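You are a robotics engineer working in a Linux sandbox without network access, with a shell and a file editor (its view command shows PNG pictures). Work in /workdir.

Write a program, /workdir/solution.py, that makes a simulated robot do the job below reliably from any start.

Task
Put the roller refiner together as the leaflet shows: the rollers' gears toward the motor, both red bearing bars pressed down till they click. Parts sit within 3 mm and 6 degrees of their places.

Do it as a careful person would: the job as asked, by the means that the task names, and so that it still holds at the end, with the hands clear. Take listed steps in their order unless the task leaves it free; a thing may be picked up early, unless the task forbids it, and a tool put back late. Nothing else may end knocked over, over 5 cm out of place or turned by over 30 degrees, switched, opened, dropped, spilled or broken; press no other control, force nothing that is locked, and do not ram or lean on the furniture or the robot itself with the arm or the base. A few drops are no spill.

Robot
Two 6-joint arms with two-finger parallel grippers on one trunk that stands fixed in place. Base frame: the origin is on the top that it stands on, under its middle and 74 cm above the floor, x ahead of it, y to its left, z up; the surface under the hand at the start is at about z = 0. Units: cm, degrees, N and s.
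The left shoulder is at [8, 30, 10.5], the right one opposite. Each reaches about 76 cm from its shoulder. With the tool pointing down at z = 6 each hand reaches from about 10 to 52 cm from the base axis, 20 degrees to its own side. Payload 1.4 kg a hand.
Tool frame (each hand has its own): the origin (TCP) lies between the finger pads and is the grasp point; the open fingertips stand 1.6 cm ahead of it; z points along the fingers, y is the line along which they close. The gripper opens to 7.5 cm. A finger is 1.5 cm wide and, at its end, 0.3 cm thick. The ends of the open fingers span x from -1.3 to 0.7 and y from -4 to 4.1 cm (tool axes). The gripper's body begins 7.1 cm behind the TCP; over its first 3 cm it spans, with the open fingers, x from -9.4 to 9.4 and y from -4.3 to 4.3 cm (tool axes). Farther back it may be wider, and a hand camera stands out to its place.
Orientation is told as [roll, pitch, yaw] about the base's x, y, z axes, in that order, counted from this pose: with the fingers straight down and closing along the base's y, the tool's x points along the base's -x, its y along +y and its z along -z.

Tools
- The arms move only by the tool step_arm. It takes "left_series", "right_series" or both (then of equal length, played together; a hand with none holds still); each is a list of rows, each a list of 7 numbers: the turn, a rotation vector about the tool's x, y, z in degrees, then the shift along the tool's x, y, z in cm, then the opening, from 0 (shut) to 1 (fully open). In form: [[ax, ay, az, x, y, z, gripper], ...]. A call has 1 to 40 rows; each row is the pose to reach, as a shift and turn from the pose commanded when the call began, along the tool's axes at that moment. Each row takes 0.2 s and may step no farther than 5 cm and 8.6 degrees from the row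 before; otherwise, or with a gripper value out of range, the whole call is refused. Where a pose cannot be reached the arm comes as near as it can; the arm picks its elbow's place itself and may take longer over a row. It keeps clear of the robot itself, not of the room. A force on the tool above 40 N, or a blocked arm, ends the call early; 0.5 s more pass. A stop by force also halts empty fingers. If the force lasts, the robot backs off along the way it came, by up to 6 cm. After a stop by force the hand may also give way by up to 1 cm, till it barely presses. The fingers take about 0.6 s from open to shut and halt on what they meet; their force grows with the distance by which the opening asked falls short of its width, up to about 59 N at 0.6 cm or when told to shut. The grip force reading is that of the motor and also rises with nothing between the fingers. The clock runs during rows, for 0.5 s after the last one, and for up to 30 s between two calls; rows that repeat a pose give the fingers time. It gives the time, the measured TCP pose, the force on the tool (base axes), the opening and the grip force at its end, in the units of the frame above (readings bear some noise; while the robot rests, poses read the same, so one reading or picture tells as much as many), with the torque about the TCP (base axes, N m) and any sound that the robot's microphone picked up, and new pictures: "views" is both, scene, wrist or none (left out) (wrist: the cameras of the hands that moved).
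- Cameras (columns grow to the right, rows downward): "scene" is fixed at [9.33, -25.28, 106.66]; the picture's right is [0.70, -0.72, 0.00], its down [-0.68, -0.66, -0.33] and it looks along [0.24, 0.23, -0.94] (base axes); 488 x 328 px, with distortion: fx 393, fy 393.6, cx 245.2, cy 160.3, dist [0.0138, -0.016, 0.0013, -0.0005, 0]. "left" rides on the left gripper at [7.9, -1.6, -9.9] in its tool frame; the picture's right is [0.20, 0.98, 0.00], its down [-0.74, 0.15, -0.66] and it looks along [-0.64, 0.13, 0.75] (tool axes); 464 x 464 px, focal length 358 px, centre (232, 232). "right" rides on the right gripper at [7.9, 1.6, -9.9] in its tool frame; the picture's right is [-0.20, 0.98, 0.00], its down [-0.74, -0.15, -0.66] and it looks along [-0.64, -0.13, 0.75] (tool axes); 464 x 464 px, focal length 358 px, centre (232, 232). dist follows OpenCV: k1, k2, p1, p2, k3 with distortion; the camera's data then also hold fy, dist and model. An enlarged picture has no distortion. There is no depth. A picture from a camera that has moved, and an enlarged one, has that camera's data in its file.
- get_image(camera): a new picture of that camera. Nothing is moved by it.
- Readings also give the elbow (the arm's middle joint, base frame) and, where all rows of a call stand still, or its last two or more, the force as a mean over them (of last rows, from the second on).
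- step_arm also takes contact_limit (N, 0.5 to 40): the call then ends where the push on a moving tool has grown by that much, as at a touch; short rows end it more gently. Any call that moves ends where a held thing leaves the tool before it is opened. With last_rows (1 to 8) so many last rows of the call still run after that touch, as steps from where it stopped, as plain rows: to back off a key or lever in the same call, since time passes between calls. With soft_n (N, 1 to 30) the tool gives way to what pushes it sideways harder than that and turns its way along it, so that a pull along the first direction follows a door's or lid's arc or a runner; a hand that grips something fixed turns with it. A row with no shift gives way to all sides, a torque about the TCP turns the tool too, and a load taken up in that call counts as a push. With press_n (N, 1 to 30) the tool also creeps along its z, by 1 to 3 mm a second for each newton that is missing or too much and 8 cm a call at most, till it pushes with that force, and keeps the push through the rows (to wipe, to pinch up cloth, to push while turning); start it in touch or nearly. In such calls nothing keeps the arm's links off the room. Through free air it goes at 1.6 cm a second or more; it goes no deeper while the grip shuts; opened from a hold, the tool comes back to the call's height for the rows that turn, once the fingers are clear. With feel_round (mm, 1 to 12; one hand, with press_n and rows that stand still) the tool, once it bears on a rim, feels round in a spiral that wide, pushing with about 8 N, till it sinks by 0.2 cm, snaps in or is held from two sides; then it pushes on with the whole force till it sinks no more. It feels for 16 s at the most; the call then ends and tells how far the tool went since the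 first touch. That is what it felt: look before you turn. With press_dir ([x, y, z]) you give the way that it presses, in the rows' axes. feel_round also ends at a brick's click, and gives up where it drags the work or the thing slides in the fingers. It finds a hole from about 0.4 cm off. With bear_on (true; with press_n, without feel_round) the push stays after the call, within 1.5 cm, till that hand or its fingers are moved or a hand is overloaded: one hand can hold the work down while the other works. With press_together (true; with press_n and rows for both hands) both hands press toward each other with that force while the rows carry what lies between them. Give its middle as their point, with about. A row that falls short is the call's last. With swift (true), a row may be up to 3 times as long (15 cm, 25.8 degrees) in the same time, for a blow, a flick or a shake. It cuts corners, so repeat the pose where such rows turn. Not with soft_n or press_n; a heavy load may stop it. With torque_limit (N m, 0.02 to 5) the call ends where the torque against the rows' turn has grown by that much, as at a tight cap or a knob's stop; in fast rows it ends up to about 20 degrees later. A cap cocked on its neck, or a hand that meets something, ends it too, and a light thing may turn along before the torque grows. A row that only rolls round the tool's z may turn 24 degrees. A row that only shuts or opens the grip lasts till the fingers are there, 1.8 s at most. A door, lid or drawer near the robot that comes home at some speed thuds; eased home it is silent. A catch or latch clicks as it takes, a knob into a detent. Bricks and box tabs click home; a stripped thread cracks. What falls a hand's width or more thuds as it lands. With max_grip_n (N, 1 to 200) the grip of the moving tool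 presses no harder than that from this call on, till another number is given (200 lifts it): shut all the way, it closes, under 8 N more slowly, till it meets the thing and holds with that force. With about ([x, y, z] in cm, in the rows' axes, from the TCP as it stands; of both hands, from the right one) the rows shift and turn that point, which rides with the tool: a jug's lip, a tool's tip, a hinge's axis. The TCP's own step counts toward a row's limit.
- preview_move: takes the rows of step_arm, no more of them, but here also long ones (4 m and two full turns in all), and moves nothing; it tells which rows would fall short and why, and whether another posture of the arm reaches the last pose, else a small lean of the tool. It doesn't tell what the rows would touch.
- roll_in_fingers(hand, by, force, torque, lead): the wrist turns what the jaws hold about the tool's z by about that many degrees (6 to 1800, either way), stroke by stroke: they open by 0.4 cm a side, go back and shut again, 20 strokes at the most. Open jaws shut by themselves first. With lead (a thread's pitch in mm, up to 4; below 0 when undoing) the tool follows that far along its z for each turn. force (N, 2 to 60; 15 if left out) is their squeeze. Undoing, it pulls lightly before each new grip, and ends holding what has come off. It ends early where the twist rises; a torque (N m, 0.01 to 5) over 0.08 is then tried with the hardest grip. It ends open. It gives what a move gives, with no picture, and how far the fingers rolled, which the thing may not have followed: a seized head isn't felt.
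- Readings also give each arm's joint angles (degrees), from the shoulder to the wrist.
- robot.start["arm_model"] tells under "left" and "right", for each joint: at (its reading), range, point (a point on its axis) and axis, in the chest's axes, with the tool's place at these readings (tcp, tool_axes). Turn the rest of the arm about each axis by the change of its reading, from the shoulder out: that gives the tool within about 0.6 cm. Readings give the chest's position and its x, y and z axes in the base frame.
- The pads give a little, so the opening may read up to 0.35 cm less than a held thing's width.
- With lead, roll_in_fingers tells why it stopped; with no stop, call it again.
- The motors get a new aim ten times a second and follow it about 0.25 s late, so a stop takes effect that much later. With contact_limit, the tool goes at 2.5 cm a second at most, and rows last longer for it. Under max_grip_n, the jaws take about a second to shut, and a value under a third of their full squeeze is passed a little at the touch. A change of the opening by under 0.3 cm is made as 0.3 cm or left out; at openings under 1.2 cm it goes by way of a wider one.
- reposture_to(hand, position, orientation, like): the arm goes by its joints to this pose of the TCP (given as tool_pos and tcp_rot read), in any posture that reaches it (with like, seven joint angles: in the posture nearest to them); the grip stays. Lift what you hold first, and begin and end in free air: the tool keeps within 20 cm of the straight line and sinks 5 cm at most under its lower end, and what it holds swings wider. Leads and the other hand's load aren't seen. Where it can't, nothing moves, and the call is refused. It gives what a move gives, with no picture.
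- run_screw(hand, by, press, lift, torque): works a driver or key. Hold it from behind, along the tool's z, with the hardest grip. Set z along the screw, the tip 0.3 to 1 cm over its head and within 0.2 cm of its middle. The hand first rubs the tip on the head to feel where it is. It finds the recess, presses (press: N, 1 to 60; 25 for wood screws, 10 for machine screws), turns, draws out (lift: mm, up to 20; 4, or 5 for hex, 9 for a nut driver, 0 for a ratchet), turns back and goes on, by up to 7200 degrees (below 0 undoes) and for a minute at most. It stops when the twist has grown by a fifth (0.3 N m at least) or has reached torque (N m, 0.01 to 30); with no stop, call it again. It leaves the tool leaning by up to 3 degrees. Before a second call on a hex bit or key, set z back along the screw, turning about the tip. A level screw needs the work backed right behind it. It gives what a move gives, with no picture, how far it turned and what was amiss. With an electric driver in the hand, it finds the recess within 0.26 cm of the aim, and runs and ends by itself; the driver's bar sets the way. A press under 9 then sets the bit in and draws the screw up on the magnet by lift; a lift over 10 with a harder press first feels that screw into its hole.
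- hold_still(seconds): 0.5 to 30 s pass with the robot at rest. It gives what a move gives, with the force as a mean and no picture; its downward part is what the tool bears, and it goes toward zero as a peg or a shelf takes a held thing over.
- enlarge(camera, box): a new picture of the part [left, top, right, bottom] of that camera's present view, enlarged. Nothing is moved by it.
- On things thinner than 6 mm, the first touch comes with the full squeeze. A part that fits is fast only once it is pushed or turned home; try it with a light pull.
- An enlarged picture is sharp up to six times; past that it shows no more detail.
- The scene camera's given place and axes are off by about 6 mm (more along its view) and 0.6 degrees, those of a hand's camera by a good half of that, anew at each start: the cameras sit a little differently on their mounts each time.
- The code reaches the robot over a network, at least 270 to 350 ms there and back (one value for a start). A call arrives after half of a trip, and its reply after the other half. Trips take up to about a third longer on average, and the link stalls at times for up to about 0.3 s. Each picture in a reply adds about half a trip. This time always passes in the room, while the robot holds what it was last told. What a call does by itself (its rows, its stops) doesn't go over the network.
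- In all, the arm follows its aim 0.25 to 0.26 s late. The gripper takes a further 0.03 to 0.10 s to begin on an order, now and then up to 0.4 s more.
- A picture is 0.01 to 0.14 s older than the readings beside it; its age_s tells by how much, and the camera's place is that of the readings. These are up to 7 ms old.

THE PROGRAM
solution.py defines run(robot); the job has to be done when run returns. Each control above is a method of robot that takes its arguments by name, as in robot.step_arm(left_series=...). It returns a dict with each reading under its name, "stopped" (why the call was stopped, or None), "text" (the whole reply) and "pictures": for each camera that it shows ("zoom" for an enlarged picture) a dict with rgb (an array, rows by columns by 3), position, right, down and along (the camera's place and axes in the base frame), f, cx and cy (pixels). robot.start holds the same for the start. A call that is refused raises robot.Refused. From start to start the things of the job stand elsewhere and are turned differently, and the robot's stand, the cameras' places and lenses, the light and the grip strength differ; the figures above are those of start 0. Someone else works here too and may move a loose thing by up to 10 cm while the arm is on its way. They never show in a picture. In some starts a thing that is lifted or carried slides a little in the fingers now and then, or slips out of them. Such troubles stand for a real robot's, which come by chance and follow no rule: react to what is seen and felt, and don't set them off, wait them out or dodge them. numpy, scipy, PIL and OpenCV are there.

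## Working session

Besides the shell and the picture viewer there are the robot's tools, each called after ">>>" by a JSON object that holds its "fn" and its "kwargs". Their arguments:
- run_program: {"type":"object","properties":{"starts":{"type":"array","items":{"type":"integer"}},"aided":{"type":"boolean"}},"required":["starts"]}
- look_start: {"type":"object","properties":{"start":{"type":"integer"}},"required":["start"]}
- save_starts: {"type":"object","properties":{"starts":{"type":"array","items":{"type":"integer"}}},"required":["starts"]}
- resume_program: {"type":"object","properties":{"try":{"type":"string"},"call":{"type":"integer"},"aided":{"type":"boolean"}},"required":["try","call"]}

Start 0 reads:
time: 0.0
left_tool_pos: [39.73, 29.67, 11.52]
left_tcp_rot: [-0.1, 0.8, 0.1]
left_wrist_force: [-0.4, -0.2, -0.4]
left_moment: [0.0, -0.01, -0.02]
left_opening: 7.49
left_grasp_force: 0.0
left_joint angles: [0.4, 25.3, 0.0, 76.0, 79.5, 89.9, 0.5]
left_elbow: [19.31, 29.89, 34.4]
right_tool_pos: [39.67, -29.63, 12.06]
right_tcp_rot: [0.2, 1.8, -0.1]
right_wrist_force: [0.3, 1.2, 0.1]
right_moment: [-0.01, 0.01, 0.02]
right_opening: 7.49
right_grasp_force: 0.1
right_joint angles: [0.5, 26.2, 0.0, 73.6, 82.0, 89.8, 0.6]
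right_elbow: [19.7, -29.9, 34.18]
chest position: [-0.01, -0.0, 10.49]
chest axes: [[1.0, 0.0, 0.0], [0.0, 1.0, 0.0], [0.0, 0.0, 1.0]]
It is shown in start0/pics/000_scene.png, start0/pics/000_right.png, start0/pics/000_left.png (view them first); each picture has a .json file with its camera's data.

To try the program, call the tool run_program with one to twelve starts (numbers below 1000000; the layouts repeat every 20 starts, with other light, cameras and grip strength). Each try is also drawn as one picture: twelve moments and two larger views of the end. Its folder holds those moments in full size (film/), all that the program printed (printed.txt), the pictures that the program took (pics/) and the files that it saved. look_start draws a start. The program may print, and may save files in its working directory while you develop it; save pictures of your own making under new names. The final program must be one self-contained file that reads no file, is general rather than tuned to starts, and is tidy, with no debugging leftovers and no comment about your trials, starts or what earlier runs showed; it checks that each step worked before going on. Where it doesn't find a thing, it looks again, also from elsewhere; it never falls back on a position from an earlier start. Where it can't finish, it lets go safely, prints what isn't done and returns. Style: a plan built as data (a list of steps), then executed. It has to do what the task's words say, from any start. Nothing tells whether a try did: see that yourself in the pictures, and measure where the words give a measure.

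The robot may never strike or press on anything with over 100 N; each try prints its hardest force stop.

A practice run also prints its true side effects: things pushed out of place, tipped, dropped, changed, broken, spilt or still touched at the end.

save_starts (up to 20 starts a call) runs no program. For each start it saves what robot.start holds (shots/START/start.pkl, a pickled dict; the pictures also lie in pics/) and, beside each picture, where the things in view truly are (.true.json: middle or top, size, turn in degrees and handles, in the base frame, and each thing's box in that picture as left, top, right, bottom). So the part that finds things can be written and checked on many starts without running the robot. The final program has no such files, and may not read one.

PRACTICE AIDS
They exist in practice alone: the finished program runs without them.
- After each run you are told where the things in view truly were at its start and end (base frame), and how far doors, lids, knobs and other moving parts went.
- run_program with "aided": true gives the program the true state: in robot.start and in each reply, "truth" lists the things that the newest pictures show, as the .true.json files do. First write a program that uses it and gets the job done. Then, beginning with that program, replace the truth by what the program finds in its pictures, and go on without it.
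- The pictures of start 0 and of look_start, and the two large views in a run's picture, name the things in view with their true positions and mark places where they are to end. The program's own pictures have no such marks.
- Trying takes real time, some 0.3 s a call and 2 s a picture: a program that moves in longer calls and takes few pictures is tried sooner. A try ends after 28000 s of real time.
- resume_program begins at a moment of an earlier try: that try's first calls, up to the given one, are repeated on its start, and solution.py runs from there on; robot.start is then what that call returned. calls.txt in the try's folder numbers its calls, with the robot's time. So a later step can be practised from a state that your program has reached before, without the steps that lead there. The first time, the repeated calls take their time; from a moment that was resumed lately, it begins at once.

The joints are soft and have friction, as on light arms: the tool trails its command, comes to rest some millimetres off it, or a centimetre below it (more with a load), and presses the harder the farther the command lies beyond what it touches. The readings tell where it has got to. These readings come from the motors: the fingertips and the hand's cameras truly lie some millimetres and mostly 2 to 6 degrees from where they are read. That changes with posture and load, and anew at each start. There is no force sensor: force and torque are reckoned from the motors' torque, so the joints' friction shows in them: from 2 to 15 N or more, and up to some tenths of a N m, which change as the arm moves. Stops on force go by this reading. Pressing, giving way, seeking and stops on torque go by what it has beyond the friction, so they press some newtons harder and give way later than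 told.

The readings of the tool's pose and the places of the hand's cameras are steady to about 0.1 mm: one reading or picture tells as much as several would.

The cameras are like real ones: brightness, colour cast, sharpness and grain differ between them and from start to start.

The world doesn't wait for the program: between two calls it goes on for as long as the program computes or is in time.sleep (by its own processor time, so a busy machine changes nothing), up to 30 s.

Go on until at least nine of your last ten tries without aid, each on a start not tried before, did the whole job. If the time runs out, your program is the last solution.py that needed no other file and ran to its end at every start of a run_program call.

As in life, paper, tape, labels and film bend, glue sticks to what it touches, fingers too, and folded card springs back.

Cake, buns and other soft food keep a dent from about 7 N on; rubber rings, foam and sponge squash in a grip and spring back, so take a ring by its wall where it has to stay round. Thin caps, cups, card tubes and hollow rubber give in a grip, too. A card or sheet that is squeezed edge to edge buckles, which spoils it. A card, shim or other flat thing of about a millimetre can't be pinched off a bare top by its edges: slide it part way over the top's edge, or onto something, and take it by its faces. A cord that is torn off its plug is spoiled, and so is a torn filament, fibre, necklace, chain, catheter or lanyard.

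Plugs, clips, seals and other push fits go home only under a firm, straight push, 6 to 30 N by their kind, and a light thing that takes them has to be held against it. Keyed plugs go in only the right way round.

```bash
cd /workdir; ls -laR . | head -50; cat start0/pics/*.json; nproc; free -g; python3 -c "import sys, cv2, numpy, scipy; print(sys.version, cv2.__version__, numpy.__version__, scipy.__version__)"
```

```text
.:
total 16
drwxr-xr-x  4 agent agent 4096 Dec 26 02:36 .
drwxr-xr-x 22 root  root  4096 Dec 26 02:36 ..
drwxr-xr-x  2 agent agent 4096 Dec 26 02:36 pics
drwxr-xr-x  3 agent agent 4096 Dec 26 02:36 start0

./pics:
total 8
drwxr-xr-x 2 agent agent 4096 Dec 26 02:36 .
drwxr-xr-x 4 agent agent 4096 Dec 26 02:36 ..

./start0:
total 12
drwxr-xr-x 3 agent agent 4096 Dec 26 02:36 .
drwxr-xr-x 4 agent agent 4096 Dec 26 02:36 ..
drwxr-xr-x 2 agent agent 4096 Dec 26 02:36 pics

./start0/pics:
total 820
drwxr-xr-x 2 agent agent   4096 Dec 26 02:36 .
drwxr-xr-x 3 agent agent   4096 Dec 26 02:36 ..
-rw-r--r-- 1 agent agent    193 Jan  1  1970 000_left.json
-rw-r--r-- 1 agent agent 266557 Jan  1  1970 000_left.png
-rw-r--r-- 1 agent agent    198 Jan  1  1970 000_right.json
-rw-r--r-- 1 agent agent 281715 Jan  1  1970 000_right.png
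-rw-r--r-- 1 agent agent    273 Jan  1  1970 000_scene.json
-rw-r--r-- 1 agent agent 265073 Jan  1  1970 000_scene.png
{"position": [31.88, 28.03, 21.63], "right": [-0.2051, 0.9788, 0.0023], "down": [0.748, 0.1552, 0.6454], "along": [0.6312, 0.134, -0.7639], "f": 358.1, "cx": 232.0, "cy": 232.0, "age_s": 0.049}{"position": [31.99, -27.97, 22.27], "right": [0.2042, 0.9789, -0.0014], "down": [0.7586, -0.1574, 0.6323], "along": [0.6186, -0.1303, -0.7748], "f": 358.1, "cx": 232.0, "cy": 232.0, "age_s": 0.048}{"position": [9.33, -25.28, 106.66], "right": [0.6966, -0.7174, 0.0], "down": [-0.6762, -0.6566, -0.334], "along": [0.2396, 0.2327, -0.9426], "f": 393.0, "cx": 245.2, "cy": 160.3, "fy": 393.6, "dist": [0.0138, -0.016, 0.0013, -0.0005, 0], "model": "radial", "age_s": 0.056}2
               total        used        free      shared  buff/cache   available
Mem:               3           0           3           0           0           3
Swap:              0           0           0
3.13.15 (main, Aug  5 2026, 12:25:43) [GCC 15.3.0] 4.12.0 2.3.5 1.16.1
```

View /workdir/start0/pics/000_scene.png

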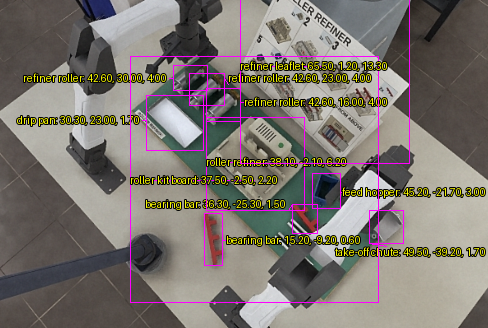

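View /workdir/start0/pics/000_right.png

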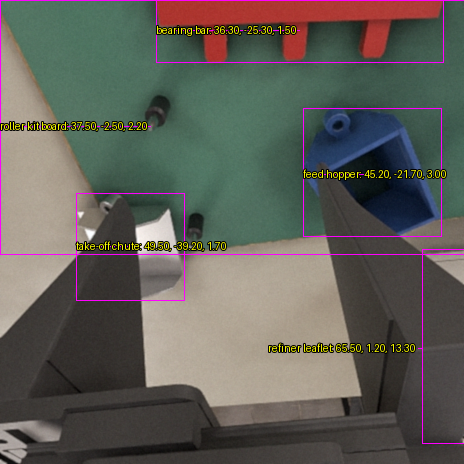

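View /workdir/start0/pics/000_left.png

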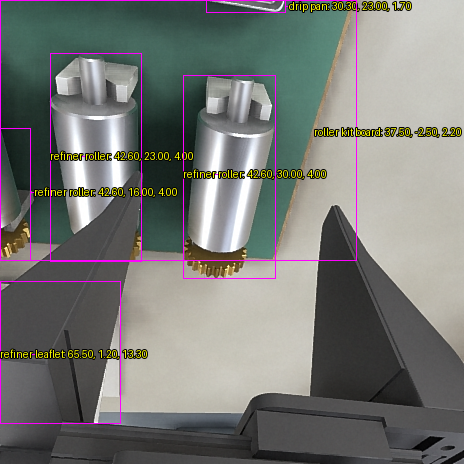

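>>> {"fn": "save_starts", "kwargs": {"starts": [0,1,2,3,4,5,6,7,8,9,10,11,12,13,14,15,16,17,18,19]}}

```text
shots/0: start.pkl, pics/000_scene.true.json, pics/000_right.true.json, pics/000_left.true.json
shots/1: start.pkl, pics/000_scene.true.json, pics/000_right.true.json, pics/000_left.true.json
shots/2: start.pkl, pics/000_scene.true.json, pics/000_right.true.json, pics/000_left.true.json
shots/3: start.pkl, pics/000_scene.true.json, pics/000_right.true.json, pics/000_left.true.json
shots/4: start.pkl, pics/000_scene.true.json, pics/000_right.true.json, pics/000_left.true.json
shots/5: start.pkl, pics/000_scene.true.json, pics/000_right.true.json, pics/000_left.true.json
shots/6: start.pkl, pics/000_scene.true.json, pics/000_right.true.json, pics/000_left.true.json
shots/7: start.pkl, pics/000_scene.true.json, pics/000_right.true.json, pics/000_left.true.json
shots/8: start.pkl, pics/000_scene.true.json, pics/000_right.true.json, pics/000_left.true.json
shots/9: start.pkl, pics/000_scene.true.json, pics/000_right.true.json, pics/000_left.true.json
shots/10: start.pkl, pics/000_scene.true.json, pics/000_right.true.json, pics/000_left.true.json
shots/11: start.pkl, pics/000_scene.true.json, pics/000_right.true.json, pics/000_left.true.json
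shots/12: start.pkl, pics/000_scene.true.json, pics/000_right.true.json, pics/000_left.true.json
shots/13: start.pkl, pics/000_scene.true.json, pics/000_right.true.json, pics/000_left.true.json
shots/14: start.pkl, pics/000_scene.true.json, pics/000_right.true.json, pics/000_left.true.json
shots/15: start.pkl, pics/000_scene.true.json, pics/000_right.true.json, pics/000_left.true.json
shots/16: start.pkl, pics/000_scene.true.json, pics/000_right.true.json, pics/000_left.true.json
shots/17: start.pkl, pics/000_scene.true.json, pics/000_right.true.json, pics/000_left.true.json
shots/18: start.pkl, pics/000_scene.true.json, pics/000_right.true.json, pics/000_left.true.json
shots/19: start.pkl, pics/000_scene.true.json, pics/000_right.true.json, pics/000_left.true.json
```

```bash
cd /workdir; ls -R shots | head -40; cat shots/0/*.true.json shots/0/pics/*.true.json 2>/dev/null | head -150
```

```text
shots:
0
1
10
11
12
13
14
15
16
17
18
19
2
3
4
5
6
7
8
9

shots/0:
pics
start.pkl

shots/0/pics:
000_left.json
000_left.png
000_left.true.json
000_right.json
000_right.png
000_right.true.json
000_scene.json
000_scene.png
000_scene.true.json

shots/1:
pics
start.pkl
{"time_s": 0.0, "things": [{"name": "drip pan", "centre": [30.3, 23.0, 1.7], "size": [17.0, 7.4, 1.6], "yaw": -90.0, "tilt": 0, "foot_top_z": [0.9, 2.5], "box": [206, 0, 285, 12]}, {"name": "refiner roller", "centre": [42.6, 16.0, 4.0], "size": [4.0, 4.0, 11.8], "yaw": -90.0, "tilt": 90, "foot_top_z": [2.0, 6.0], "box": [0, 128, 30, 260]}, {"name": "refiner roller", "centre": [42.6, 23.0, 4.0], "size": [4.0, 4.0, 11.8], "yaw": -90.0, "tilt": 90, "foot_top_z": [2.0, 6.0], "box": [50, 53, 141, 261]}, {"name": "refiner roller", "centre": [42.6, 30.0, 4.0], "size": [4.0, 4.0, 11.8], "yaw": -90.0, "tilt": 90, "foot_top_z":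 [2.0, 6.0], "box": [183, 75, 275, 278]}, {"name": "feed hopper", "centre": [45.2, -21.7, 3.0], "size": [5.4, 9.9, 4.2], "yaw": -66.0, "tilt": 0, "foot_top_z": [0.9, 5.1]}, {"name": "take-off chute", "centre": [49.5, -39.2, 1.7], "size": [6.3, 9.9, 4.1], "yaw": 82.0, "tilt": 21, "foot_top_z": [-1.5, 4.9]}, {"name": "bearing bar", "centre": [36.3, -25.3, 1.5], "size": [13.6, 1.2, 2.9], "yaw": -99.0, "tilt": 90, "foot_top_z": [0.9, 2.1]}, {"name": "bearing bar", "centre": [15.2, -9.2, 0.6], "size": [13.6, 1.2, 2.9], "yaw": -123.0, "tilt": 90, "foot_top_z": [0.0, 1.2]}, {"name": "roller refiner", "centre": [38.1, -2.1, 6.2], "size": [21.8, 18.8, 10.6], "yaw": -90.0, "tilt": 0, "foot_top_z": [0.9, 11.5]}, {"name": "roller kit board", "centre": [37.5, -2.5, 2.2], "size": [76.0, 28.0, 4.3], "yaw": -90.0, "tilt": 0, "foot_top_z": [0.0, 4.3], "box": [0, 0, 356, 260]}, {"name": "refiner leaflet", "centre": [65.5, 1.2, 13.3], "size": [42.0, 19.3, 26.5], "yaw": -93.0, "tilt": 0, "foot_top_z": [0.0, 26.5], "box": [0, 281, 120, 423]}]}{"time_s": 0.0, "things": [{"name": "drip pan", "centre": [30.3, 23.0, 1.7], "size": [17.0, 7.4, 1.6], "yaw": -90.0, "tilt": 0, "foot_top_z": [0.9, 2.5]}, {"name": "refiner roller", "centre": [42.6, 16.0, 4.0], "size": [4.0, 4.0, 11.8], "yaw": -90.0, "tilt": 90, "foot_top_z": [2.0, 6.0]}, {"name": "refiner roller", "centre": [42.6, 23.0, 4.0], "size": [4.0, 4.0, 11.8], "yaw": -90.0, "tilt": 90, "foot_top_z": [2.0, 6.0]}, {"name": "refiner roller", "centre": [42.6, 30.0, 4.0], "size": [4.0, 4.0, 11.8], "yaw": -90.0, "tilt": 90, "foot_top_z": [2.0, 6.0]}, {"name": "feed hopper", "centre": [45.2, -21.7, 3.0], "size": [5.4, 9.9, 4.2], "yaw": -66.0, "tilt": 0, "foot_top_z": [0.9, 5.1], "box": [303, 108, 441, 236]}, {"name": "take-off chute", "centre": [49.5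, -39.2, 1.7], "size": [6.3, 9.9, 4.1], "yaw": 82.0, "tilt": 21, "foot_top_z": [-1.5, 4.9], "box": [76, 193, 184, 300]}, {"name": "bearing bar", "centre": [36.3, -25.3, 1.5], "size": [13.6, 1.2, 2.9], "yaw": -99.0, "tilt": 90, "foot_top_z": [0.9, 2.1], "box": [156, 0, 443, 62]}, {"name": "bearing bar", "centre": [15.2, -9.2, 0.6], "size": [13.6, 1.2, 2.9], "yaw": -123.0, "tilt": 90, "foot_top_z": [0.0, 1.2]}, {"name": "roller refiner", "centre": [38.1, -2.1, 6.2], "size": [21.8, 18.8, 10.6], "yaw": -90.0, "tilt": 0, "foot_top_z": [0.9, 11.5]}, {"name": "roller kit board", "centre": [37.5, -2.5, 2.2], "size": [76.0, 28.0, 4.3], "yaw": -90.0, "tilt": 0, "foot_top_z": [0.0, 4.3], "box": [0, 0, 464, 254]}, {"name": "refiner leaflet", "centre": [65.5, 1.2, 13.3], "size": [42.0, 19.3, 26.5], "yaw": -93.0, "tilt": 0, "foot_top_z": [0.0, 26.5], "box": [422, 249, 464, 443]}]}{"time_s": 0.0, "things": [{"name": "drip pan", "centre": [30.3, 23.0, 1.7], "size": [17.0, 7.4, 1.6], "yaw": -90.0, "tilt": 0, "foot_top_z": [0.9, 2.5], "box": [146, 95, 203, 150]}, {"name": "refiner roller", "centre": [42.6, 16.0, 4.0], "size": [4.0, 4.0, 11.8], "yaw": -90.0, "tilt": 90, "foot_top_z": [2.0, 6.0], "box": [206, 88, 240, 121]}, {"name": "refiner roller", "centre": [42.6, 23.0, 4.0], "size": [4.0, 4.0, 11.8], "yaw": -90.0, "tilt": 90, "foot_top_z": [2.0, 6.0], "box": [189, 73, 224, 105]}, {"name": "refiner roller", "centre": [42.6, 30.0, 4.0], "size": [4.0, 4.0, 11.8], "yaw": -90.0, "tilt": 90, "foot_top_z": [2.0, 6.0], "box": [173, 65, 207, 90]}, {"name": "feed hopper", "centre": [45.2, -21.7, 3.0], "size": [5.4, 9.9, 4.2], "yaw": -66.0, "tilt": 0, "foot_top_z": [0.9, 5.1], "box": [312, 173, 340, 208]}, {"name": "take-off chute", "centre": [49.5, -39.2, 1.7], "size": [6.3, 9.9, 4.1], "yaw": 82.0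, "tilt": 21, "foot_top_z": [-1.5, 4.9], "box": [369, 210, 403, 243]}, {"name": "bearing bar", "centre": [36.3, -25.3, 1.5], "size": [13.6, 1.2, 2.9], "yaw": -99.0, "tilt": 90, "foot_top_z": [0.9, 2.1], "box": [292, 204, 317, 233]}, {"name": "bearing bar", "centre": [15.2, -9.2, 0.6], "size": [13.6, 1.2, 2.9], "yaw": -123.0, "tilt": 90, "foot_top_z": [0.0, 1.2], "box": [204, 213, 222, 265]}, {"name": "roller refiner", "centre": [38.1, -2.1, 6.2], "size": [21.8, 18.8, 10.6], "yaw": -90.0, "tilt": 0, "foot_top_z": [0.9, 11.5], "box": [206, 117, 304, 210]}, {"name": "roller kit board", "centre": [37.5, -2.5, 2.2], "size": [76.0, 28.0, 4.3], "yaw": -90.0, "tilt": 0, "foot_top_z": [0.0, 4.3], "box": [130, 56, 378, 302]}, {"name": "refiner leaflet", "centre": [65.5, 1.2, 13.3], "size": [42.0, 19.3, 26.5], "yaw": -93.0, "tilt": 0, "foot_top_z": [0.0, 26.5], "box": [240, -7, 409, 163]}]}
```

```bash
cd /workdir; mkdir -p tmp; cat > tmp/a.py <<'E'
import json,pickle
from PIL import Image
for s in range(20):
    t=json.load(open(f'shots/{s}/pics/000_scene.true.json'))
    print('---',s)
    for th in t['things']:
        print('  ',th['name'][:14].ljust(14),th['centre'],th['size'],th['yaw'],th['tilt'],th['foot_top_z'], {k:v for k,v in th.items() if k not in('name','centre','size','yaw','tilt','foot_top_z','box')})
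d=pickle.load(open('shots/0/start.pkl','rb'))
for k,v in d.items():
    if k!='pictures': print(k,v)
print({k:{a:b for a,b in v.items() if a!='rgb'} for k,v in d['pictures'].items()})
for p in range(2):
    im=Image.new('RGB',(488*3,328*4))
    for i in range(10):
        im.paste(Image.open(f'shots/{p*10+i}/pics/000_scene.png'),(488*(i%3),328*(i//3)))
    im.save(f'tmp/m{p}.png')
E
python3 tmp/a.py
```

```text
--- 0
   drip pan       [30.3, 23.0, 1.7] [17.0, 7.4, 1.6] -90.0 0 [0.9, 2.5] {}
   refiner roller [42.6, 16.0, 4.0] [4.0, 4.0, 11.8] -90.0 90 [2.0, 6.0] {}
   refiner roller [42.6, 23.0, 4.0] [4.0, 4.0, 11.8] -90.0 90 [2.0, 6.0] {}
   refiner roller [42.6, 30.0, 4.0] [4.0, 4.0, 11.8] -90.0 90 [2.0, 6.0] {}
   feed hopper    [45.2, -21.7, 3.0] [5.4, 9.9, 4.2] -66.0 0 [0.9, 5.1] {}
   take-off chute [49.5, -39.2, 1.7] [6.3, 9.9, 4.1] 82.0 21 [-1.5, 4.9] {}
   bearing bar    [36.3, -25.3, 1.5] [13.6, 1.2, 2.9] -99.0 90 [0.9, 2.1] {}
   bearing bar    [15.2, -9.2, 0.6] [13.6, 1.2, 2.9] -123.0 90 [0.0, 1.2] {}
   roller refiner [38.1, -2.1, 6.2] [21.8, 18.8, 10.6] -90.0 0 [0.9, 11.5] {}
   roller kit boa [37.5, -2.5, 2.2] [76.0, 28.0, 4.3] -90.0 0 [0.0, 4.3] {}
   refiner leafle [65.5, 1.2, 13.3] [42.0, 19.3, 26.5] -93.0 0 [0.0, 26.5] {}
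--- 1
   drip pan       [21.1, 12.7, 1.4] [17.0, 7.4, 1.6] -92.0 8 [0.0, 2.7] {}
   refiner roller [42.6, 6.0, 4.0] [4.0, 4.0, 11.8] -90.0 90 [2.0, 6.0] {}
   refiner roller [42.6, 13.0, 4.0] [4.0, 4.0, 11.8] -90.0 90 [2.0, 6.0] {}
   refiner roller [42.6, 20.0, 4.0] [4.0, 4.0, 11.8] -90.0 90 [2.0, 6.0] {}
   feed hopper    [54.4, -29.5, 2.2] [5.4, 9.9, 4.2] 0.0 63 [-1.2, 5.5] {}
   take-off chute [45.3, -50.6, 1.6] [6.3, 9.9, 4.1] -37.0 18 [-1.9, 5.2] {}
   bearing bar    [32.5, -36.5, 2.4] [13.6, 1.2, 2.9] -90.0 0 [0.9, 3.8] {}
   bearing bar    [21.5, -43.1, 1.2] [13.6, 1.2, 2.9] -126.0 90 [0.0, 2.3] {}
   roller refiner [38.1, -12.1, 6.2] [21.8, 18.8, 10.6] -90.0 0 [0.9, 11.5] {}
   roller kit boa [37.5, -12.5, 2.2] [76.0, 28.0, 4.3] -90.0 0 [0.0, 4.3] {}
--- 2
   drip pan       [19.3, 10.0, 1.7] [17.0, 7.4, 1.6] -136.0 0 [0.9, 2.5] {}
   refiner roller [37.6, 6.0, 4.0] [4.0, 4.0, 11.8] -90.0 90 [2.0, 6.0] {}
   refiner roller [37.6, 13.0, 4.0] [4.0, 4.0, 11.8] -90.0 90 [2.0, 6.0] {}
   refiner roller [37.6, 20.0, 4.0] [4.0, 4.0, 11.8] -90.0 90 [2.0, 6.0] {}
   feed hopper    [36.1, -33.5, 3.0] [5.4, 9.9, 4.2] 16.0 0 [0.9, 5.1] {}
   take-off chute [46.1, -48.7, 1.6] [6.3, 9.9, 4.1] -31.0 22 [-1.4, 4.7] {}
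   bearing bar    [31.6, -50.2, 1.6] [13.6, 1.2, 2.9] 27.0 101 [0.0, 3.2] {}
   bearing bar    [18.5, -39.8, 1.5] [13.6, 1.2, 2.9] -78.0 109 [0.0, 3.1] {}
   roller refiner [33.1, -12.1, 6.2] [21.8, 18.8, 10.6] -90.0 0 [0.9, 11.5] {}
   refiner leafle [60.3, -7.8, 13.3] [42.0, 19.3, 26.5] -89.0 0 [0.0, 26.5] {}
   roller kit boa [32.5, -12.5, 2.2] [76.0, 28.0, 4.3] -90.0 0 [0.0, 4.3] {}
--- 3
   drip pan       [20.2, 18.4, 1.5] [17.0, 7.4, 1.6] -25.0 4 [0.0, 2.9] {}
   refiner roller [42.6, 16.0, 4.0] [4.0, 4.0, 11.8] -90.0 90 [2.0, 6.0] {}
   refiner roller [42.6, 23.0, 4.0] [4.0, 4.0, 11.8] -90.0 90 [2.0, 6.0] {}
   refiner roller [42.6, 30.0, 4.0] [4.0, 4.0, 11.8] -90.0 90 [2.0, 6.0] {}
   feed hopper    [42.3, -23.6, 3.0] [5.4, 9.9, 4.2] -26.0 0 [0.9, 5.1] {}
   take-off chute [46.2, -37.6, 2.6] [6.3, 9.9, 4.1] -75.0 7 [-0.1, 5.3] {}
   bearing bar    [34.7, -34.2, 1.5] [13.6, 1.2, 2.9] -117.0 90 [0.9, 2.1] {}
   bearing bar    [15.2, -10.9, 0.6] [13.6, 1.2, 2.9] -97.0 90 [0.0, 1.2] {}
   roller refiner [38.1, -2.1, 6.2] [21.8, 18.8, 10.6] -90.0 0 [0.9, 11.5] {}
   roller kit boa [37.5, -2.5, 2.2] [76.0, 28.0, 4.3] -90.0 0 [0.0, 4.3] {}
   refiner leafle [66.7, -9.5, 13.3] [42.0, 19.3, 26.5] -97.0 0 [0.0, 26.5] {}
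--- 4
   drip pan       [21.5, 21.8, 1.4] [17.0, 7.4, 1.6] 98.0 8 [0.0, 2.9] {}
   refiner roller [42.6, 16.0, 4.0] [4.0, 4.0, 11.8] -90.0 90 [2.0, 6.0] {}
   refiner roller [42.6, 23.0, 4.0] [4.0, 4.0, 11.8] -90.0 90 [2.0, 6.0] {}
   refiner roller [42.6, 30.0, 4.0] [4.0, 4.0, 11.8] -90.0 90 [2.0, 6.0] {}
   feed hopper    [47.0, -21.4, 3.0] [5.4, 9.9, 4.2] 16.0 0 [0.9, 5.1] {}
   take-off chute [41.2, -36.6, 2.7] [6.3, 9.9, 4.1] -56.0 5 [0.3, 5.0] {}
   bearing bar    [32.5, -26.5, 2.4] [13.6, 1.2, 2.9] -90.0 0 [0.9, 3.8] {}
   bearing bar    [22.6, -26.0, 1.2] [13.6, 1.2, 2.9] 101.0 70 [-0.3, 2.7] {}
   roller refiner [38.1, -2.1, 6.2] [21.8, 18.8, 10.6] -90.0 0 [0.9, 11.5] {}
   roller kit boa [37.5, -2.5, 2.2] [76.0, 28.0, 4.3] -90.0 0 [0.0, 4.3] {}
   refiner leafle [68.0, -8.2, 13.3] [42.0, 19.3, 26.5] -88.0 0 [0.0, 26.5] {}
--- 5
   drip pan       [24.5, 26.7, 1.7] [17.0, 7.4, 1.6] -118.0 0 [0.9, 2.5] {}
   refiner roller [42.6, 21.0, 4.0] [4.0, 4.0, 11.8] -90.0 90 [2.0, 6.0] {}
   refiner roller [42.6, 28.0, 4.0] [4.0, 4.0, 11.8] -90.0 90 [2.0, 6.0] {}
   refiner roller [42.6, 35.0, 4.0] [4.0, 4.0, 11.8] -90.0 90 [2.0, 6.0] {}
   feed hopper    [43.5, -16.5, 3.0] [5.4, 9.9, 4.2] -90.0 0 [0.9, 5.1] {}
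   take-off chute [52.2, -34.0, 1.5] [6.3, 9.9, 4.1] -137.0 30 [-2.3, 5.4] {}
   bearing bar    [48.9, -22.6, 1.5] [13.6, 1.2, 2.9] 5.0 90 [0.9, 2.1] {}
   bearing bar    [12.5, -12.4, 0.6] [13.6, 1.2, 2.9] 136.0 90 [0.0, 1.2] {}
   roller refiner [38.1, 2.9, 6.2] [21.8, 18.8, 10.6] -90.0 0 [0.9, 11.5] {}
   roller kit boa [37.5, 2.5, 2.2] [76.0, 28.0, 4.3] -90.0 0 [0.0, 4.3] {}
   refiner leafle [66.3, 8.7, 13.3] [42.0, 19.3, 26.5] -88.0 0 [0.0, 26.5] {}
   basket leaflet [29.4, -38.4, -21.7] [42.0, 19.3, 26.5] -90.0 0 [-35.0, -8.5] {}
--- 6
   drip pan       [20.5, 17.7, 1.7] [17.0, 7.4, 1.6] 158.0 0 [0.9, 2.5] {}
   refiner roller [37.6, 16.0, 4.0] [4.0, 4.0, 11.8] -90.0 90 [2.0, 6.0] {}
   refiner roller [37.6, 23.0, 4.0] [4.0, 4.0, 11.8] -90.0 90 [2.0, 6.0] {}
   refiner roller [37.6, 30.0, 4.0] [4.0, 4.0, 11.8] -90.0 90 [2.0, 6.0] {}
   feed hopper    [45.8, -21.8, 3.0] [5.4, 9.9, 4.2] -29.0 0 [0.9, 5.1] {}
   take-off chute [37.3, -41.5, 1.5] [6.3, 9.9, 4.1] 38.0 28 [-2.4, 5.4] {}
   bearing bar    [30.2, -32.2, 1.5] [13.6, 1.2, 2.9] -90.0 90 [0.9, 2.1] {}
   roller refiner [33.1, -2.1, 6.2] [21.8, 18.8, 10.6] -90.0 0 [0.9, 11.5] {}
   roller kit boa [32.5, -2.5, 2.2] [76.0, 28.0, 4.3] -90.0 0 [0.0, 4.3] {}
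   refiner leafle [64.4, -5.9, 13.3] [42.0, 19.3, 26.5] -89.0 0 [0.0, 26.5] {}
   basket leaflet [24.4, -43.4, -21.7] [42.0, 19.3, 26.5] -90.0 0 [-35.0, -8.5] {}
--- 7
   drip pan       [19.5, 17.5, 1.4] [17.0, 7.4, 1.6] -30.0 4 [0.0, 2.9] {}
   refiner roller [42.6, 16.0, 4.0] [4.0, 4.0, 11.8] -90.0 90 [2.0, 6.0] {}
   refiner roller [42.6, 23.0, 4.0] [4.0, 4.0, 11.8] -90.0 90 [2.0, 6.0] {}
   refiner roller [42.6, 30.0, 4.0] [4.0, 4.0, 11.8] -90.0 90 [2.0, 6.0] {}
   feed hopper    [39.8, -20.9, 3.0] [5.4, 9.9, 4.2] -14.0 0 [0.9, 5.1] {}
   take-off chute [49.3, -40.9, 1.6] [6.3, 9.9, 4.1] -25.0 20 [-2.1, 5.3] {}
   bearing bar    [32.5, -26.5, 2.4] [13.6, 1.2, 2.9] -90.0 0 [0.9, 3.8] {}
   bearing bar    [29.4, -37.1, 1.5] [13.6, 1.2, 2.9] -17.0 90 [0.9, 2.1] {}
   roller refiner [38.1, -2.1, 6.2] [21.8, 18.8, 10.6] -90.0 0 [0.9, 11.5] {}
   roller kit boa [37.5, -2.5, 2.2] [76.0, 28.0, 4.3] -90.0 0 [0.0, 4.3] {}
   refiner leafle [65.3, -0.9, 13.3] [42.0, 19.3, 26.5] -89.0 0 [0.0, 26.5] {}
--- 8
   drip pan       [24.7, 26.8, 1.7] [17.0, 7.4, 1.6] -85.0 0 [0.9, 2.5] {}
   refiner roller [42.6, 21.0, 4.0] [4.0, 4.0, 11.8] -90.0 90 [2.0, 6.0] {}
   refiner roller [42.6, 28.0, 4.0] [4.0, 4.0, 11.8] -90.0 90 [2.0, 6.0] {}
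   refiner roller [42.6, 35.0, 4.0] [4.0, 4.0, 11.8] -90.0 90 [2.0, 6.0] {}
   feed hopper    [41.6, -18.1, 3.0] [5.4, 9.9, 4.2] 95.0 0 [0.9, 5.1] {}
   take-off chute [52.7, -26.5, 1.4] [6.3, 9.9, 4.1] -175.0 33 [-2.1, 4.9] {}
   bearing bar    [43.9, -36.0, 1.3] [13.6, 1.2, 2.9] 11.0 102 [0.0, 2.6] {}
   bearing bar    [16.9, -5.4, 0.6] [13.6, 1.2, 2.9] 58.0 90 [0.0, 1.2] {}
   roller refiner [38.1, 2.9, 6.2] [21.8, 18.8, 10.6] -90.0 0 [0.9, 11.5] {}
   roller kit boa [37.5, 2.5, 2.2] [76.0, 28.0, 4.3] -90.0 0 [0.0, 4.3] {}
   refiner leafle [67.0, 9.2, 13.3] [42.0, 19.3, 26.5] -86.0 0 [0.0, 26.5] {}
--- 9
   drip pan       [27.5, 19.7, 1.7] [17.0, 7.4, 1.6] -99.0 0 [0.9, 2.5] {}
   refiner roller [42.6, 16.0, 4.0] [4.0, 4.0, 11.8] -90.0 90 [2.0, 6.0] {}
   refiner roller [42.6, 23.0, 4.0] [4.0, 4.0, 11.8] -90.0 90 [2.0, 6.0] {}
   refiner roller [42.6, 30.0, 4.0] [4.0, 4.0, 11.8] -90.0 90 [2.0, 6.0] {}
   feed hopper    [40.6, -19.4, 3.0] [5.4, 9.9, 4.2] 57.0 0 [0.9, 5.1] {}
   take-off chute [50.5, -39.0, 1.7] [6.3, 9.9, 4.1] 93.0 22 [-1.6, 4.9] {}
   bearing bar    [32.5, -26.5, 2.4] [13.6, 1.2, 2.9] -90.0 0 [0.9, 3.8] {}
   bearing bar    [20.9, -10.5, 1.2] [13.6, 1.2, 2.9] -153.0 90 [0.0, 2.4] {}
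   roller refiner [38.1, -2.1, 6.2] [21.8, 18.8, 10.6] -90.0 0 [0.9, 11.5] {}
   roller kit boa [37.5, -2.5, 2.2] [76.0, 28.0, 4.3] -90.0 0 [0.0, 4.3] {}
   refiner leafle [65.6, -7.7, 13.3] [42.0, 19.3, 26.5] -85.0 0 [0.0, 26.5] {}
--- 10
   drip pan       [19.2, 14.6, 1.3] [17.0, 7.4, 1.6] -103.0 5 [0.0, 2.6] {}
   refiner roller [42.6, 16.0, 4.0] [4.0, 4.0, 11.8] -90.0 90 [2.0, 6.0] {}
   refiner roller [42.6, 23.0, 4.0] [4.0, 4.0, 11.8] -90.0 90 [2.0, 6.0] {}
   refiner roller [42.6, 30.0, 4.0] [4.0, 4.0, 11.8] -90.0 90 [2.0, 6.0] {}
   feed hopper    [38.9, -17.8, 3.0] [5.4, 9.9, 4.2] 96.0 0 [0.9, 5.1] {}
   take-off chute [42.3, -39.4, 1.7] [6.3, 9.9, 4.1] -117.0 19 [-1.4, 4.8] {}
   bearing bar    [41.2, -28.3, 1.5] [13.6, 1.2, 2.9] 2.0 90 [0.9, 2.1] {}
   bearing bar    [17.4, -17.0, 0.6] [13.6, 1.2, 2.9] -41.0 90 [0.0, 1.2] {}
   roller refiner [38.1, -2.1, 6.2] [21.8, 18.8, 10.6] -90.0 0 [0.9, 11.5] {}
   roller kit boa [37.5, -2.5, 2.2] [76.0, 28.0, 4.3] -90.0 0 [0.0, 4.3] {}
   refiner leafle [65.3, -5.2, 13.3] [42.0, 19.3, 26.5] -92.0 0 [0.0, 26.5] {}
--- 11
   drip pan       [19.8, 21.6, 1.4] [17.0, 7.4, 1.6] 67.0 5 [0.0, 2.8] {}
   refiner roller [42.6, 16.0, 4.0] [4.0, 4.0, 11.8] -90.0 90 [2.0, 6.0] {}
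   refiner roller [42.6, 23.0, 4.0] [4.0, 4.0, 11.8] -90.0 90 [2.0, 6.0] {}
   refiner roller [42.6, 30.0, 4.0] [4.0, 4.0, 11.8] -90.0 90 [2.0, 6.0] {}
   feed hopper    [40.6, -21.1, 3.0] [5.4, 9.9, 4.2] 143.0 0 [0.9, 5.1] {}
   take-off chute [42.4, -41.6, 1.5] [6.3, 9.9, 4.1] -72.0 13 [-1.5, 4.5] {}
   bearing bar    [31.9, -37.5, 1.5] [13.6, 1.2, 2.9] 159.0 90 [0.9, 2.1] {}
   bearing bar    [24.8, -24.0, 1.5] [13.6, 1.2, 2.9] -95.0 90 [0.9, 2.1] {}
   roller refiner [38.1, -2.1, 6.2] [21.8, 18.8, 10.6] -90.0 0 [0.9, 11.5] {}
   roller kit boa [37.5, -2.5, 2.2] [76.0, 28.0, 4.3] -90.0 0 [0.0, 4.3] {}
   refiner leafle [65.7, -8.4, 13.3] [42.0, 19.3, 26.5] -93.0 0 [0.0, 26.5] {}
--- 12
   drip pan       [25.8, 20.4, 1.7] [17.0, 7.4, 1.6] -19.0 0 [0.9, 2.5] {}
   refiner roller [42.6, 16.0, 4.0] [4.0, 4.0, 11.8] -90.0 90 [2.0, 6.0] {}
   refiner roller [42.6, 23.0, 4.0] [4.0, 4.0, 11.8] -90.0 90 [2.0, 6.0] {}
   refiner roller [42.6, 30.0, 4.0] [4.0, 4.0, 11.8] -90.0 90 [2.0, 6.0] {}
   feed hopper    [45.3, -22.2, 3.0] [5.4, 9.9, 4.2] 10.0 0 [0.9, 5.1] {}
   take-off chute [39.3, -41.4, 1.5] [6.3, 9.9, 4.1] 49.0 30 [-2.3, 5.3] {}
   bearing bar    [32.5, -26.5, 2.4] [13.6, 1.2, 2.9] -90.0 0 [0.9, 3.8] {}
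   bearing bar    [23.8, -33.4, 1.5] [13.6, 1.2, 2.9] 92.0 90 [0.9, 2.1] {}
   roller refiner [38.1, -2.1, 6.2] [21.8, 18.8, 10.6] -90.0 0 [0.9, 11.5] {}
   roller kit boa [37.5, -2.5, 2.2] [76.0, 28.0, 4.3] -90.0 0 [0.0, 4.3] {}
   refiner leafle [64.9, -12.8, 13.3] [42.0, 19.3, 26.5] -94.0 0 [0.0, 26.5] {}
--- 13
   drip pan       [22.6, 21.9, 1.6] [17.0, 7.4, 1.6] 24.0 5 [0.0, 3.3] {}
   refiner roller [42.6, 16.0, 4.0] [4.0, 4.0, 11.8] -90.0 90 [2.0, 6.0] {}
   refiner roller [42.6, 23.0, 4.0] [4.0, 4.0, 11.8] -90.0 90 [2.0, 6.0] {}
   refiner roller [42.6, 30.0, 4.0] [4.0, 4.0, 11.8] -90.0 90 [2.0, 6.0] {}
   feed hopper    [45.8, -23.7, 3.0] [5.4, 9.9, 4.2] 48.0 0 [0.9, 5.1] {}
   take-off chute [40.5, -37.9, 1.8] [6.3, 9.9, 4.1] -46.0 19 [-1.2, 4.8] {}
   bearing bar    [32.5, -26.5, 2.4] [13.6, 1.2, 2.9] -90.0 0 [0.9, 3.8] {}
   bearing bar    [29.0, -34.5, 1.5] [13.6, 1.2, 2.9] -10.0 90 [0.9, 2.1] {}
   roller refiner [38.1, -2.1, 6.2] [21.8, 18.8, 10.6] -90.0 0 [0.9, 11.5] {}
   roller kit boa [37.5, -2.5, 2.2] [76.0, 28.0, 4.3] -90.0 0 [0.0, 4.3] {}
   refiner leafle [67.6, 6.6, 13.3] [42.0, 19.3, 26.5] -86.0 0 [0.0, 26.5] {}
--- 14
   drip pan       [15.2, -0.7, 0.8] [17.0, 7.4, 1.6] -71.0 0 [0.0, 1.6] {}
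   refiner roller [42.6, -4.0, 4.0] [4.0, 4.0, 11.8] -90.0 90 [2.0, 6.0] {}
   refiner roller [42.6, 3.0, 4.0] [4.0, 4.0, 11.8] -90.0 90 [2.0, 6.0] {}
   refiner roller [42.6, 10.0, 4.0] [4.0, 4.0, 11.8] -90.0 90 [2.0, 6.0] {}
   feed hopper    [43.0, -40.0, 3.0] [5.4, 9.9, 4.2] -113.0 0 [0.9, 5.1] {}
   take-off chute [45.9, -61.0, 1.6] [6.3, 9.9, 4.1] -33.0 19 [-2.0, 5.1] {}
   bearing bar    [32.5, -46.5, 2.4] [13.6, 1.2, 2.9] -90.0 0 [0.9, 3.8] {}
   bearing bar    [14.4, -43.9, 0.6] [13.6, 1.2, 2.9] 112.0 90 [0.0, 1.2] {}
   roller kit boa [37.5, -22.5, 2.2] [76.0, 28.0, 4.3] -90.0 0 [0.0, 4.3] {}
   roller refiner [38.1, -22.1, 6.2] [21.8, 18.8, 10.6] -90.0 0 [0.9, 11.5] {}
--- 15
   drip pan       [20.3, 23.0, 1.7] [17.0, 7.4, 1.6] -90.0 0 [0.9, 2.5] {}
   refiner roller [32.6, 16.0, 4.0] [4.0, 4.0, 11.8] -90.0 90 [2.0, 6.0] {}
   refiner roller [32.6, 23.0, 4.0] [4.0, 4.0, 11.8] -90.0 90 [2.0, 6.0] {}
   refiner roller [32.6, 30.0, 4.0] [4.0, 4.0, 11.8] -90.0 90 [2.0, 6.0] {}
   feed hopper    [28.4, -19.2, 3.0] [5.4, 9.9, 4.2] -104.0 0 [0.9, 5.1] {}
   take-off chute [33.5, -33.8, 3.6] [6.3, 9.9, 4.1] -90.0 0 [1.5, 5.6] {}
   bearing bar    [24.4, -35.7, 1.5] [13.6, 1.2, 2.9] 62.0 90 [0.9, 2.1] {}
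   bearing bar    [4.4, -13.8, 0.6] [13.6, 1.2, 2.9] -32.0 90 [0.0, 1.2] {}
   refiner leafle [56.5, -7.3, 13.3] [42.0, 19.3, 26.5] -97.0 0 [0.0, 26.5] {}
   roller refiner [28.1, -2.1, 6.2] [21.8, 18.8, 10.6] -90.0 0 [0.9, 11.5] {}
   roller kit boa [27.5, -2.5, 2.2] [76.0, 28.0, 4.3] -90.0 0 [0.0, 4.3] {}
--- 16
   drip pan       [16.6, 7.3, 0.8] [17.0, 7.4, 1.6] -66.0 0 [0.0, 1.6] {}
   refiner roller [42.6, 6.0, 4.0] [4.0, 4.0, 11.8] -90.0 90 [2.0, 6.0] {}
   refiner roller [42.6, 13.0, 4.0] [4.0, 4.0, 11.8] -90.0 90 [2.0, 6.0] {}
   refiner roller [42.6, 20.0, 4.0] [4.0, 4.0, 11.8] -90.0 90 [2.0, 6.0] {}
   feed hopper    [48.6, -31.9, 3.0] [5.4, 9.9, 4.2] 144.0 0 [0.9, 5.1] {}
   take-off chute [45.8, -49.9, 1.7] [6.3, 9.9, 4.1] 103.0 22 [-1.4, 4.9] {}
   bearing bar    [32.5, -36.5, 2.4] [13.6, 1.2, 2.9] -90.0 0 [0.9, 3.8] {}
   bearing bar    [18.8, -21.5, 1.1] [13.6, 1.2, 2.9] -172.0 90 [0.0, 2.3] {}
   roller refiner [38.1, -12.1, 6.2] [21.8, 18.8, 10.6] -90.0 0 [0.9, 11.5] {}
   roller kit boa [37.5, -12.5, 2.2] [76.0, 28.0, 4.3] -90.0 0 [0.0, 4.3] {}
   refiner leafle [65.1, -0.5, 13.3] [42.0, 19.3, 26.5] -85.0 0 [0.0, 26.5] {}
--- 17
   drip pan       [24.9, 20.6, 1.7] [17.0, 7.4, 1.6] -58.0 0 [0.9, 2.5] {}
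   refiner roller [42.6, 16.0, 4.0] [4.0, 4.0, 11.8] -90.0 90 [2.0, 6.0] {}
   refiner roller [42.6, 23.0, 4.0] [4.0, 4.0, 11.8] -90.0 90 [2.0, 6.0] {}
   refiner roller [42.6, 30.0, 4.0] [4.0, 4.0, 11.8] -90.0 90 [2.0, 6.0] {}
   feed hopper    [43.4, -24.2, 3.0] [5.4, 9.9, 4.2] -173.0 0 [0.9, 5.1] {}
   take-off chute [50.4, -40.5, 1.7] [6.3, 9.9, 4.1] -43.0 17 [-1.8, 5.1] {}
   bearing bar    [35.7, -22.2, 1.5] [13.6, 1.2, 2.9] -78.0 90 [0.9, 2.1] {}
   bearing bar    [18.9, -8.7, 1.0] [13.6, 1.2, 2.9] 133.0 86 [-0.1, 2.2] {}
   roller refiner [38.1, -2.1, 6.2] [21.8, 18.8, 10.6] -90.0 0 [0.9, 11.5] {}
   roller kit boa [37.5, -2.5, 2.2] [76.0, 28.0, 4.3] -90.0 0 [0.0, 4.3] {}
   refiner leafle [67.1, 1.4, 13.3] [42.0, 19.3, 26.5] -95.0 0 [0.0, 26.5] {}
--- 18
   drip pan       [22.3, 27.7, 1.7] [17.0, 7.4, 1.6] -113.0 0 [0.9, 2.5] {}
   refiner roller [37.6, 21.0, 4.0] [4.0, 4.0, 11.8] -90.0 90 [2.0, 6.0] {}
   refiner roller [37.6, 28.0, 4.0] [4.0, 4.0, 11.8] -90.0 90 [2.0, 6.0] {}
   refiner roller [37.6, 35.0, 4.0] [4.0, 4.0, 11.8] -90.0 90 [2.0, 6.0] {}
   feed hopper    [40.5, -17.4, 3.0] [5.4, 9.9, 4.2] 82.0 0 [0.9, 5.1] {}
   take-off chute [40.6, -32.4, 1.8] [6.3, 9.9, 4.1] -110.0 19 [-1.2, 4.8] {}
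   bearing bar    [27.5, -21.5, 2.4] [13.6, 1.2, 2.9] -90.0 0 [0.9, 3.8] {}
   bearing bar    [7.9, -12.7, 0.6] [13.6, 1.2, 2.9] 123.0 90 [0.0, 1.2] {}
   roller refiner [33.1, 2.9, 6.2] [21.8, 18.8, 10.6] -90.0 0 [0.9, 11.5] {}
   roller kit boa [32.5, 2.5, 2.2] [76.0, 28.0, 4.3] -90.0 0 [0.0, 4.3] {}
   refiner leafle [59.2, -0.5, 13.3] [42.0, 19.3, 26.5] -87.0 0 [0.0, 26.5] {}
--- 19
   drip pan       [20.5, 9.6, 1.5] [17.0, 7.4, 1.6] -35.0 4 [0.0, 3.0] {}
   refiner roller [42.6, 13.0, 4.0] [4.0, 4.0, 11.8] -90.0 90 [2.0, 6.0] {}
   refiner roller [42.6, 20.0, 4.0] [4.0, 4.0, 11.8] -90.0 90 [2.0, 6.0] {}
   feed hopper    [39.2, -32.5, 3.0] [5.4, 9.9, 4.2] -164.0 0 [0.9, 5.1] {}
   take-off chute [51.2, -47.1, 1.7] [6.3, 9.9, 4.1] -33.0 19 [-1.5, 4.8] {}
   bearing bar    [32.5, -36.5, 2.4] [13.6, 1.2, 2.9] -90.0 0 [0.9, 3.8] {}
   bearing bar    [18.8, -19.8, 0.6] [13.6, 1.2, 2.9] -83.0 90 [0.0, 1.2] {}
   roller refiner [38.1, -12.1, 6.2] [21.8, 18.8, 10.6] -90.0 0 [0.9, 11.5] {}
   roller kit boa [37.5, -12.5, 2.2] [76.0, 28.0, 4.3] -90.0 0 [0.0, 4.3] {}
   refiner leafle [67.6, -16.8, 13.3] [42.0, 19.3, 26.5] -84.0 0 [0.0, 26.5] {}
stopped None
text time: 0.0
left_tool_pos: [39.73, 29.67, 11.52]
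left_tcp_rot: [-0.1, 0.8, 0.1]
left_wrist_force: [-0.4, -0.2, -0.4]
left_moment: [0.0, -0.01, -0.02]
left_opening: 7.49
left_grasp_force: 0.0
left_joint angles: [0.4, 25.3, 0.0, 76.0, 79.5, 89.9, 0.5]
left_elbow: [19.31, 29.89, 34.4]
right_tool_pos: [39.67, -29.63, 12.06]
right_tcp_rot: [0.2, 1.8, -0.1]
right_wrist_force: [0.3, 1.2, 0.1]
right_moment: [-0.01, 0.01, 0.02]
right_opening: 7.49
right_grasp_force: 0.1
right_joint angles: [0.5, 26.2, 0.0, 73.6, 82.0, 89.8, 0.6]
right_elbow: [19.7, -29.9, 34.18]
chest position: [-0.01, -0.0, 10.49]
chest axes: [[1.0, 0.0, 0.0], [0.0, 1.0, 0.0], [0.0, 0.0, 1.0]]
time 0.0
left_tool_pos [39.73, 29.67, 11.52]
left_tcp_rot [-0.1, 0.8, 0.1]
left_wrist_force [-0.4, -0.2, -0.4]
left_moment [0.0, -0.01, -0.02]
left_opening 7.49
left_grasp_force 0.0
left_joint angles [0.4, 25.3, 0.0, 76.0, 79.5, 89.9, 0.5]
left_elbow [19.31, 29.89, 34.4]
right_tool_pos [39.67, -29.63, 12.06]
right_tcp_rot [0.2, 1.8, -0.1]
right_wrist_force [0.3, 1.2, 0.1]
right_moment [-0.01, 0.01, 0.02]
right_opening 7.49
right_grasp_force 0.1
right_joint angles [0.5, 26.2, 0.0, 73.6, 82.0, 89.8, 0.6]
right_elbow [19.7, -29.9, 34.18]
chest position [-0.01, -0.0, 10.49]
chest axes [[1.0, 0.0, 0.0], [0.0, 1.0, 0.0], [0.0, 0.0, 1.0]]
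arm_model {'left': {'at': [0.44, 25.27, 0.0, 76.01, 79.53, 89.88, 0.51], 'range': [[-148.0, 173.0], [-88.0, 118.0], [0.0, 0.0], [2.0, 175.0], [-88.0, 88.0], [2.0, 178.0], [-118.0, 118.0]], 'point': [[6.0, 30.0, -4.09], [8.0, 29.98, 0.0], [8.0, 29.98, 0.0], [19.27, 29.9, 23.88], [44.47, 29.7, 24.97], [48.31, 29.67, 17.51], [44.31, 29.7, 14.04]], 'axis': [[0.0, 0.0, -1.0], [0.0077, 1.0, 0.0], [0.0, 0.0, 0.0], [0.0077, 1.0, 0.0], [0.0077, 1.0, 0.0], [0.9999, -0.0077, -0.0142], [0.0142, 0.0019, 0.9999]], 'slides': [False, False, False, False, False, False, False], 'tcp': [39.73, 29.67, 1.0], 'tool_axes': [[-0.9999, -0.0012, 0.0142], [-0.0012, 1.0, -0.0019], [-0.0142, -0.0019, -0.9999]]}, 'right': {'at': [0.45, 26.2, 0.0, 73.56, 82.02, 89.77, 0.59], 'range': [[-148.0, 173.0], [-88.0, 118.0], [0.0, 0.0], [2.0, 175.0], [-88.0, 88.0], [2.0, 178.0], [-118.0, 118.0]], 'point': [[6.0, -30.0, -4.09], [8.0, -29.98, 0.0], [8.0, -29.98, 0.0], [19.65, -29.89, 23.69], [44.82, -29.69, 25.45], [48.54, -29.66, 17.94], [44.48, -29.68, 14.53]], 'axis': [[0.0, 0.0, 1.0], [-0.0079, 1.0, 0.0], [0.0, 0.0, 0.0], [-0.0079, 1.0, 0.0], [-0.0079, 1.0, 0.0], [-0.9995, -0.0079, 0.031], [-0.031, 0.0037, -0.9995]], 'slides': [False, False, False, False, False, False, False], 'tcp': [39.67, -29.62, 1.57], 'tool_axes': [[-0.9995, 0.0025, 0.031], [0.0026, 1.0, 0.0036], [-0.031, 0.0037, -0.9995]]}}
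{'scene': {'position': array([  9.33, -25.28, 106.66]), 'right': array([ 0.6966, -0.7174,  0.    ]), 'down': array([-0.6762, -0.6566, -0.334 ]), 'along': array([ 0.2396,  0.2327, -0.9426]), 'f': 393.0, 'cx': 245.2, 'cy': 160.3, 'fy': 393.6, 'dist': array([ 0.0138, -0.016 ,  0.0013, -0.0005,  0.    ]), 'model': 'radial', 'age_s': 0.056}, 'right': {'position': array([ 31.99, -27.97,  22.27]), 'right': array([ 0.2042,  0.9789, -0.0014]), 'down': array([ 0.7586, -0.1574,  0.6323]), 'along': array([ 0.6186, -0.1303, -0.7748]), 'f': 358.1, 'cx': 232.0, 'cy': 232.0, 'age_s': 0.048}, 'left': {'position': array([31.88, 28.03, 21.63]), 'right': array([-0.2051,  0.9788,  0.0023]), 'down': array([0.748 , 0.1552, 0.6454]), 'along': array([ 0.6312,  0.134 , -0.7639]), 'f': 358.1, 'cx': 232.0, 'cy': 232.0, 'age_s': 0.049}}
```

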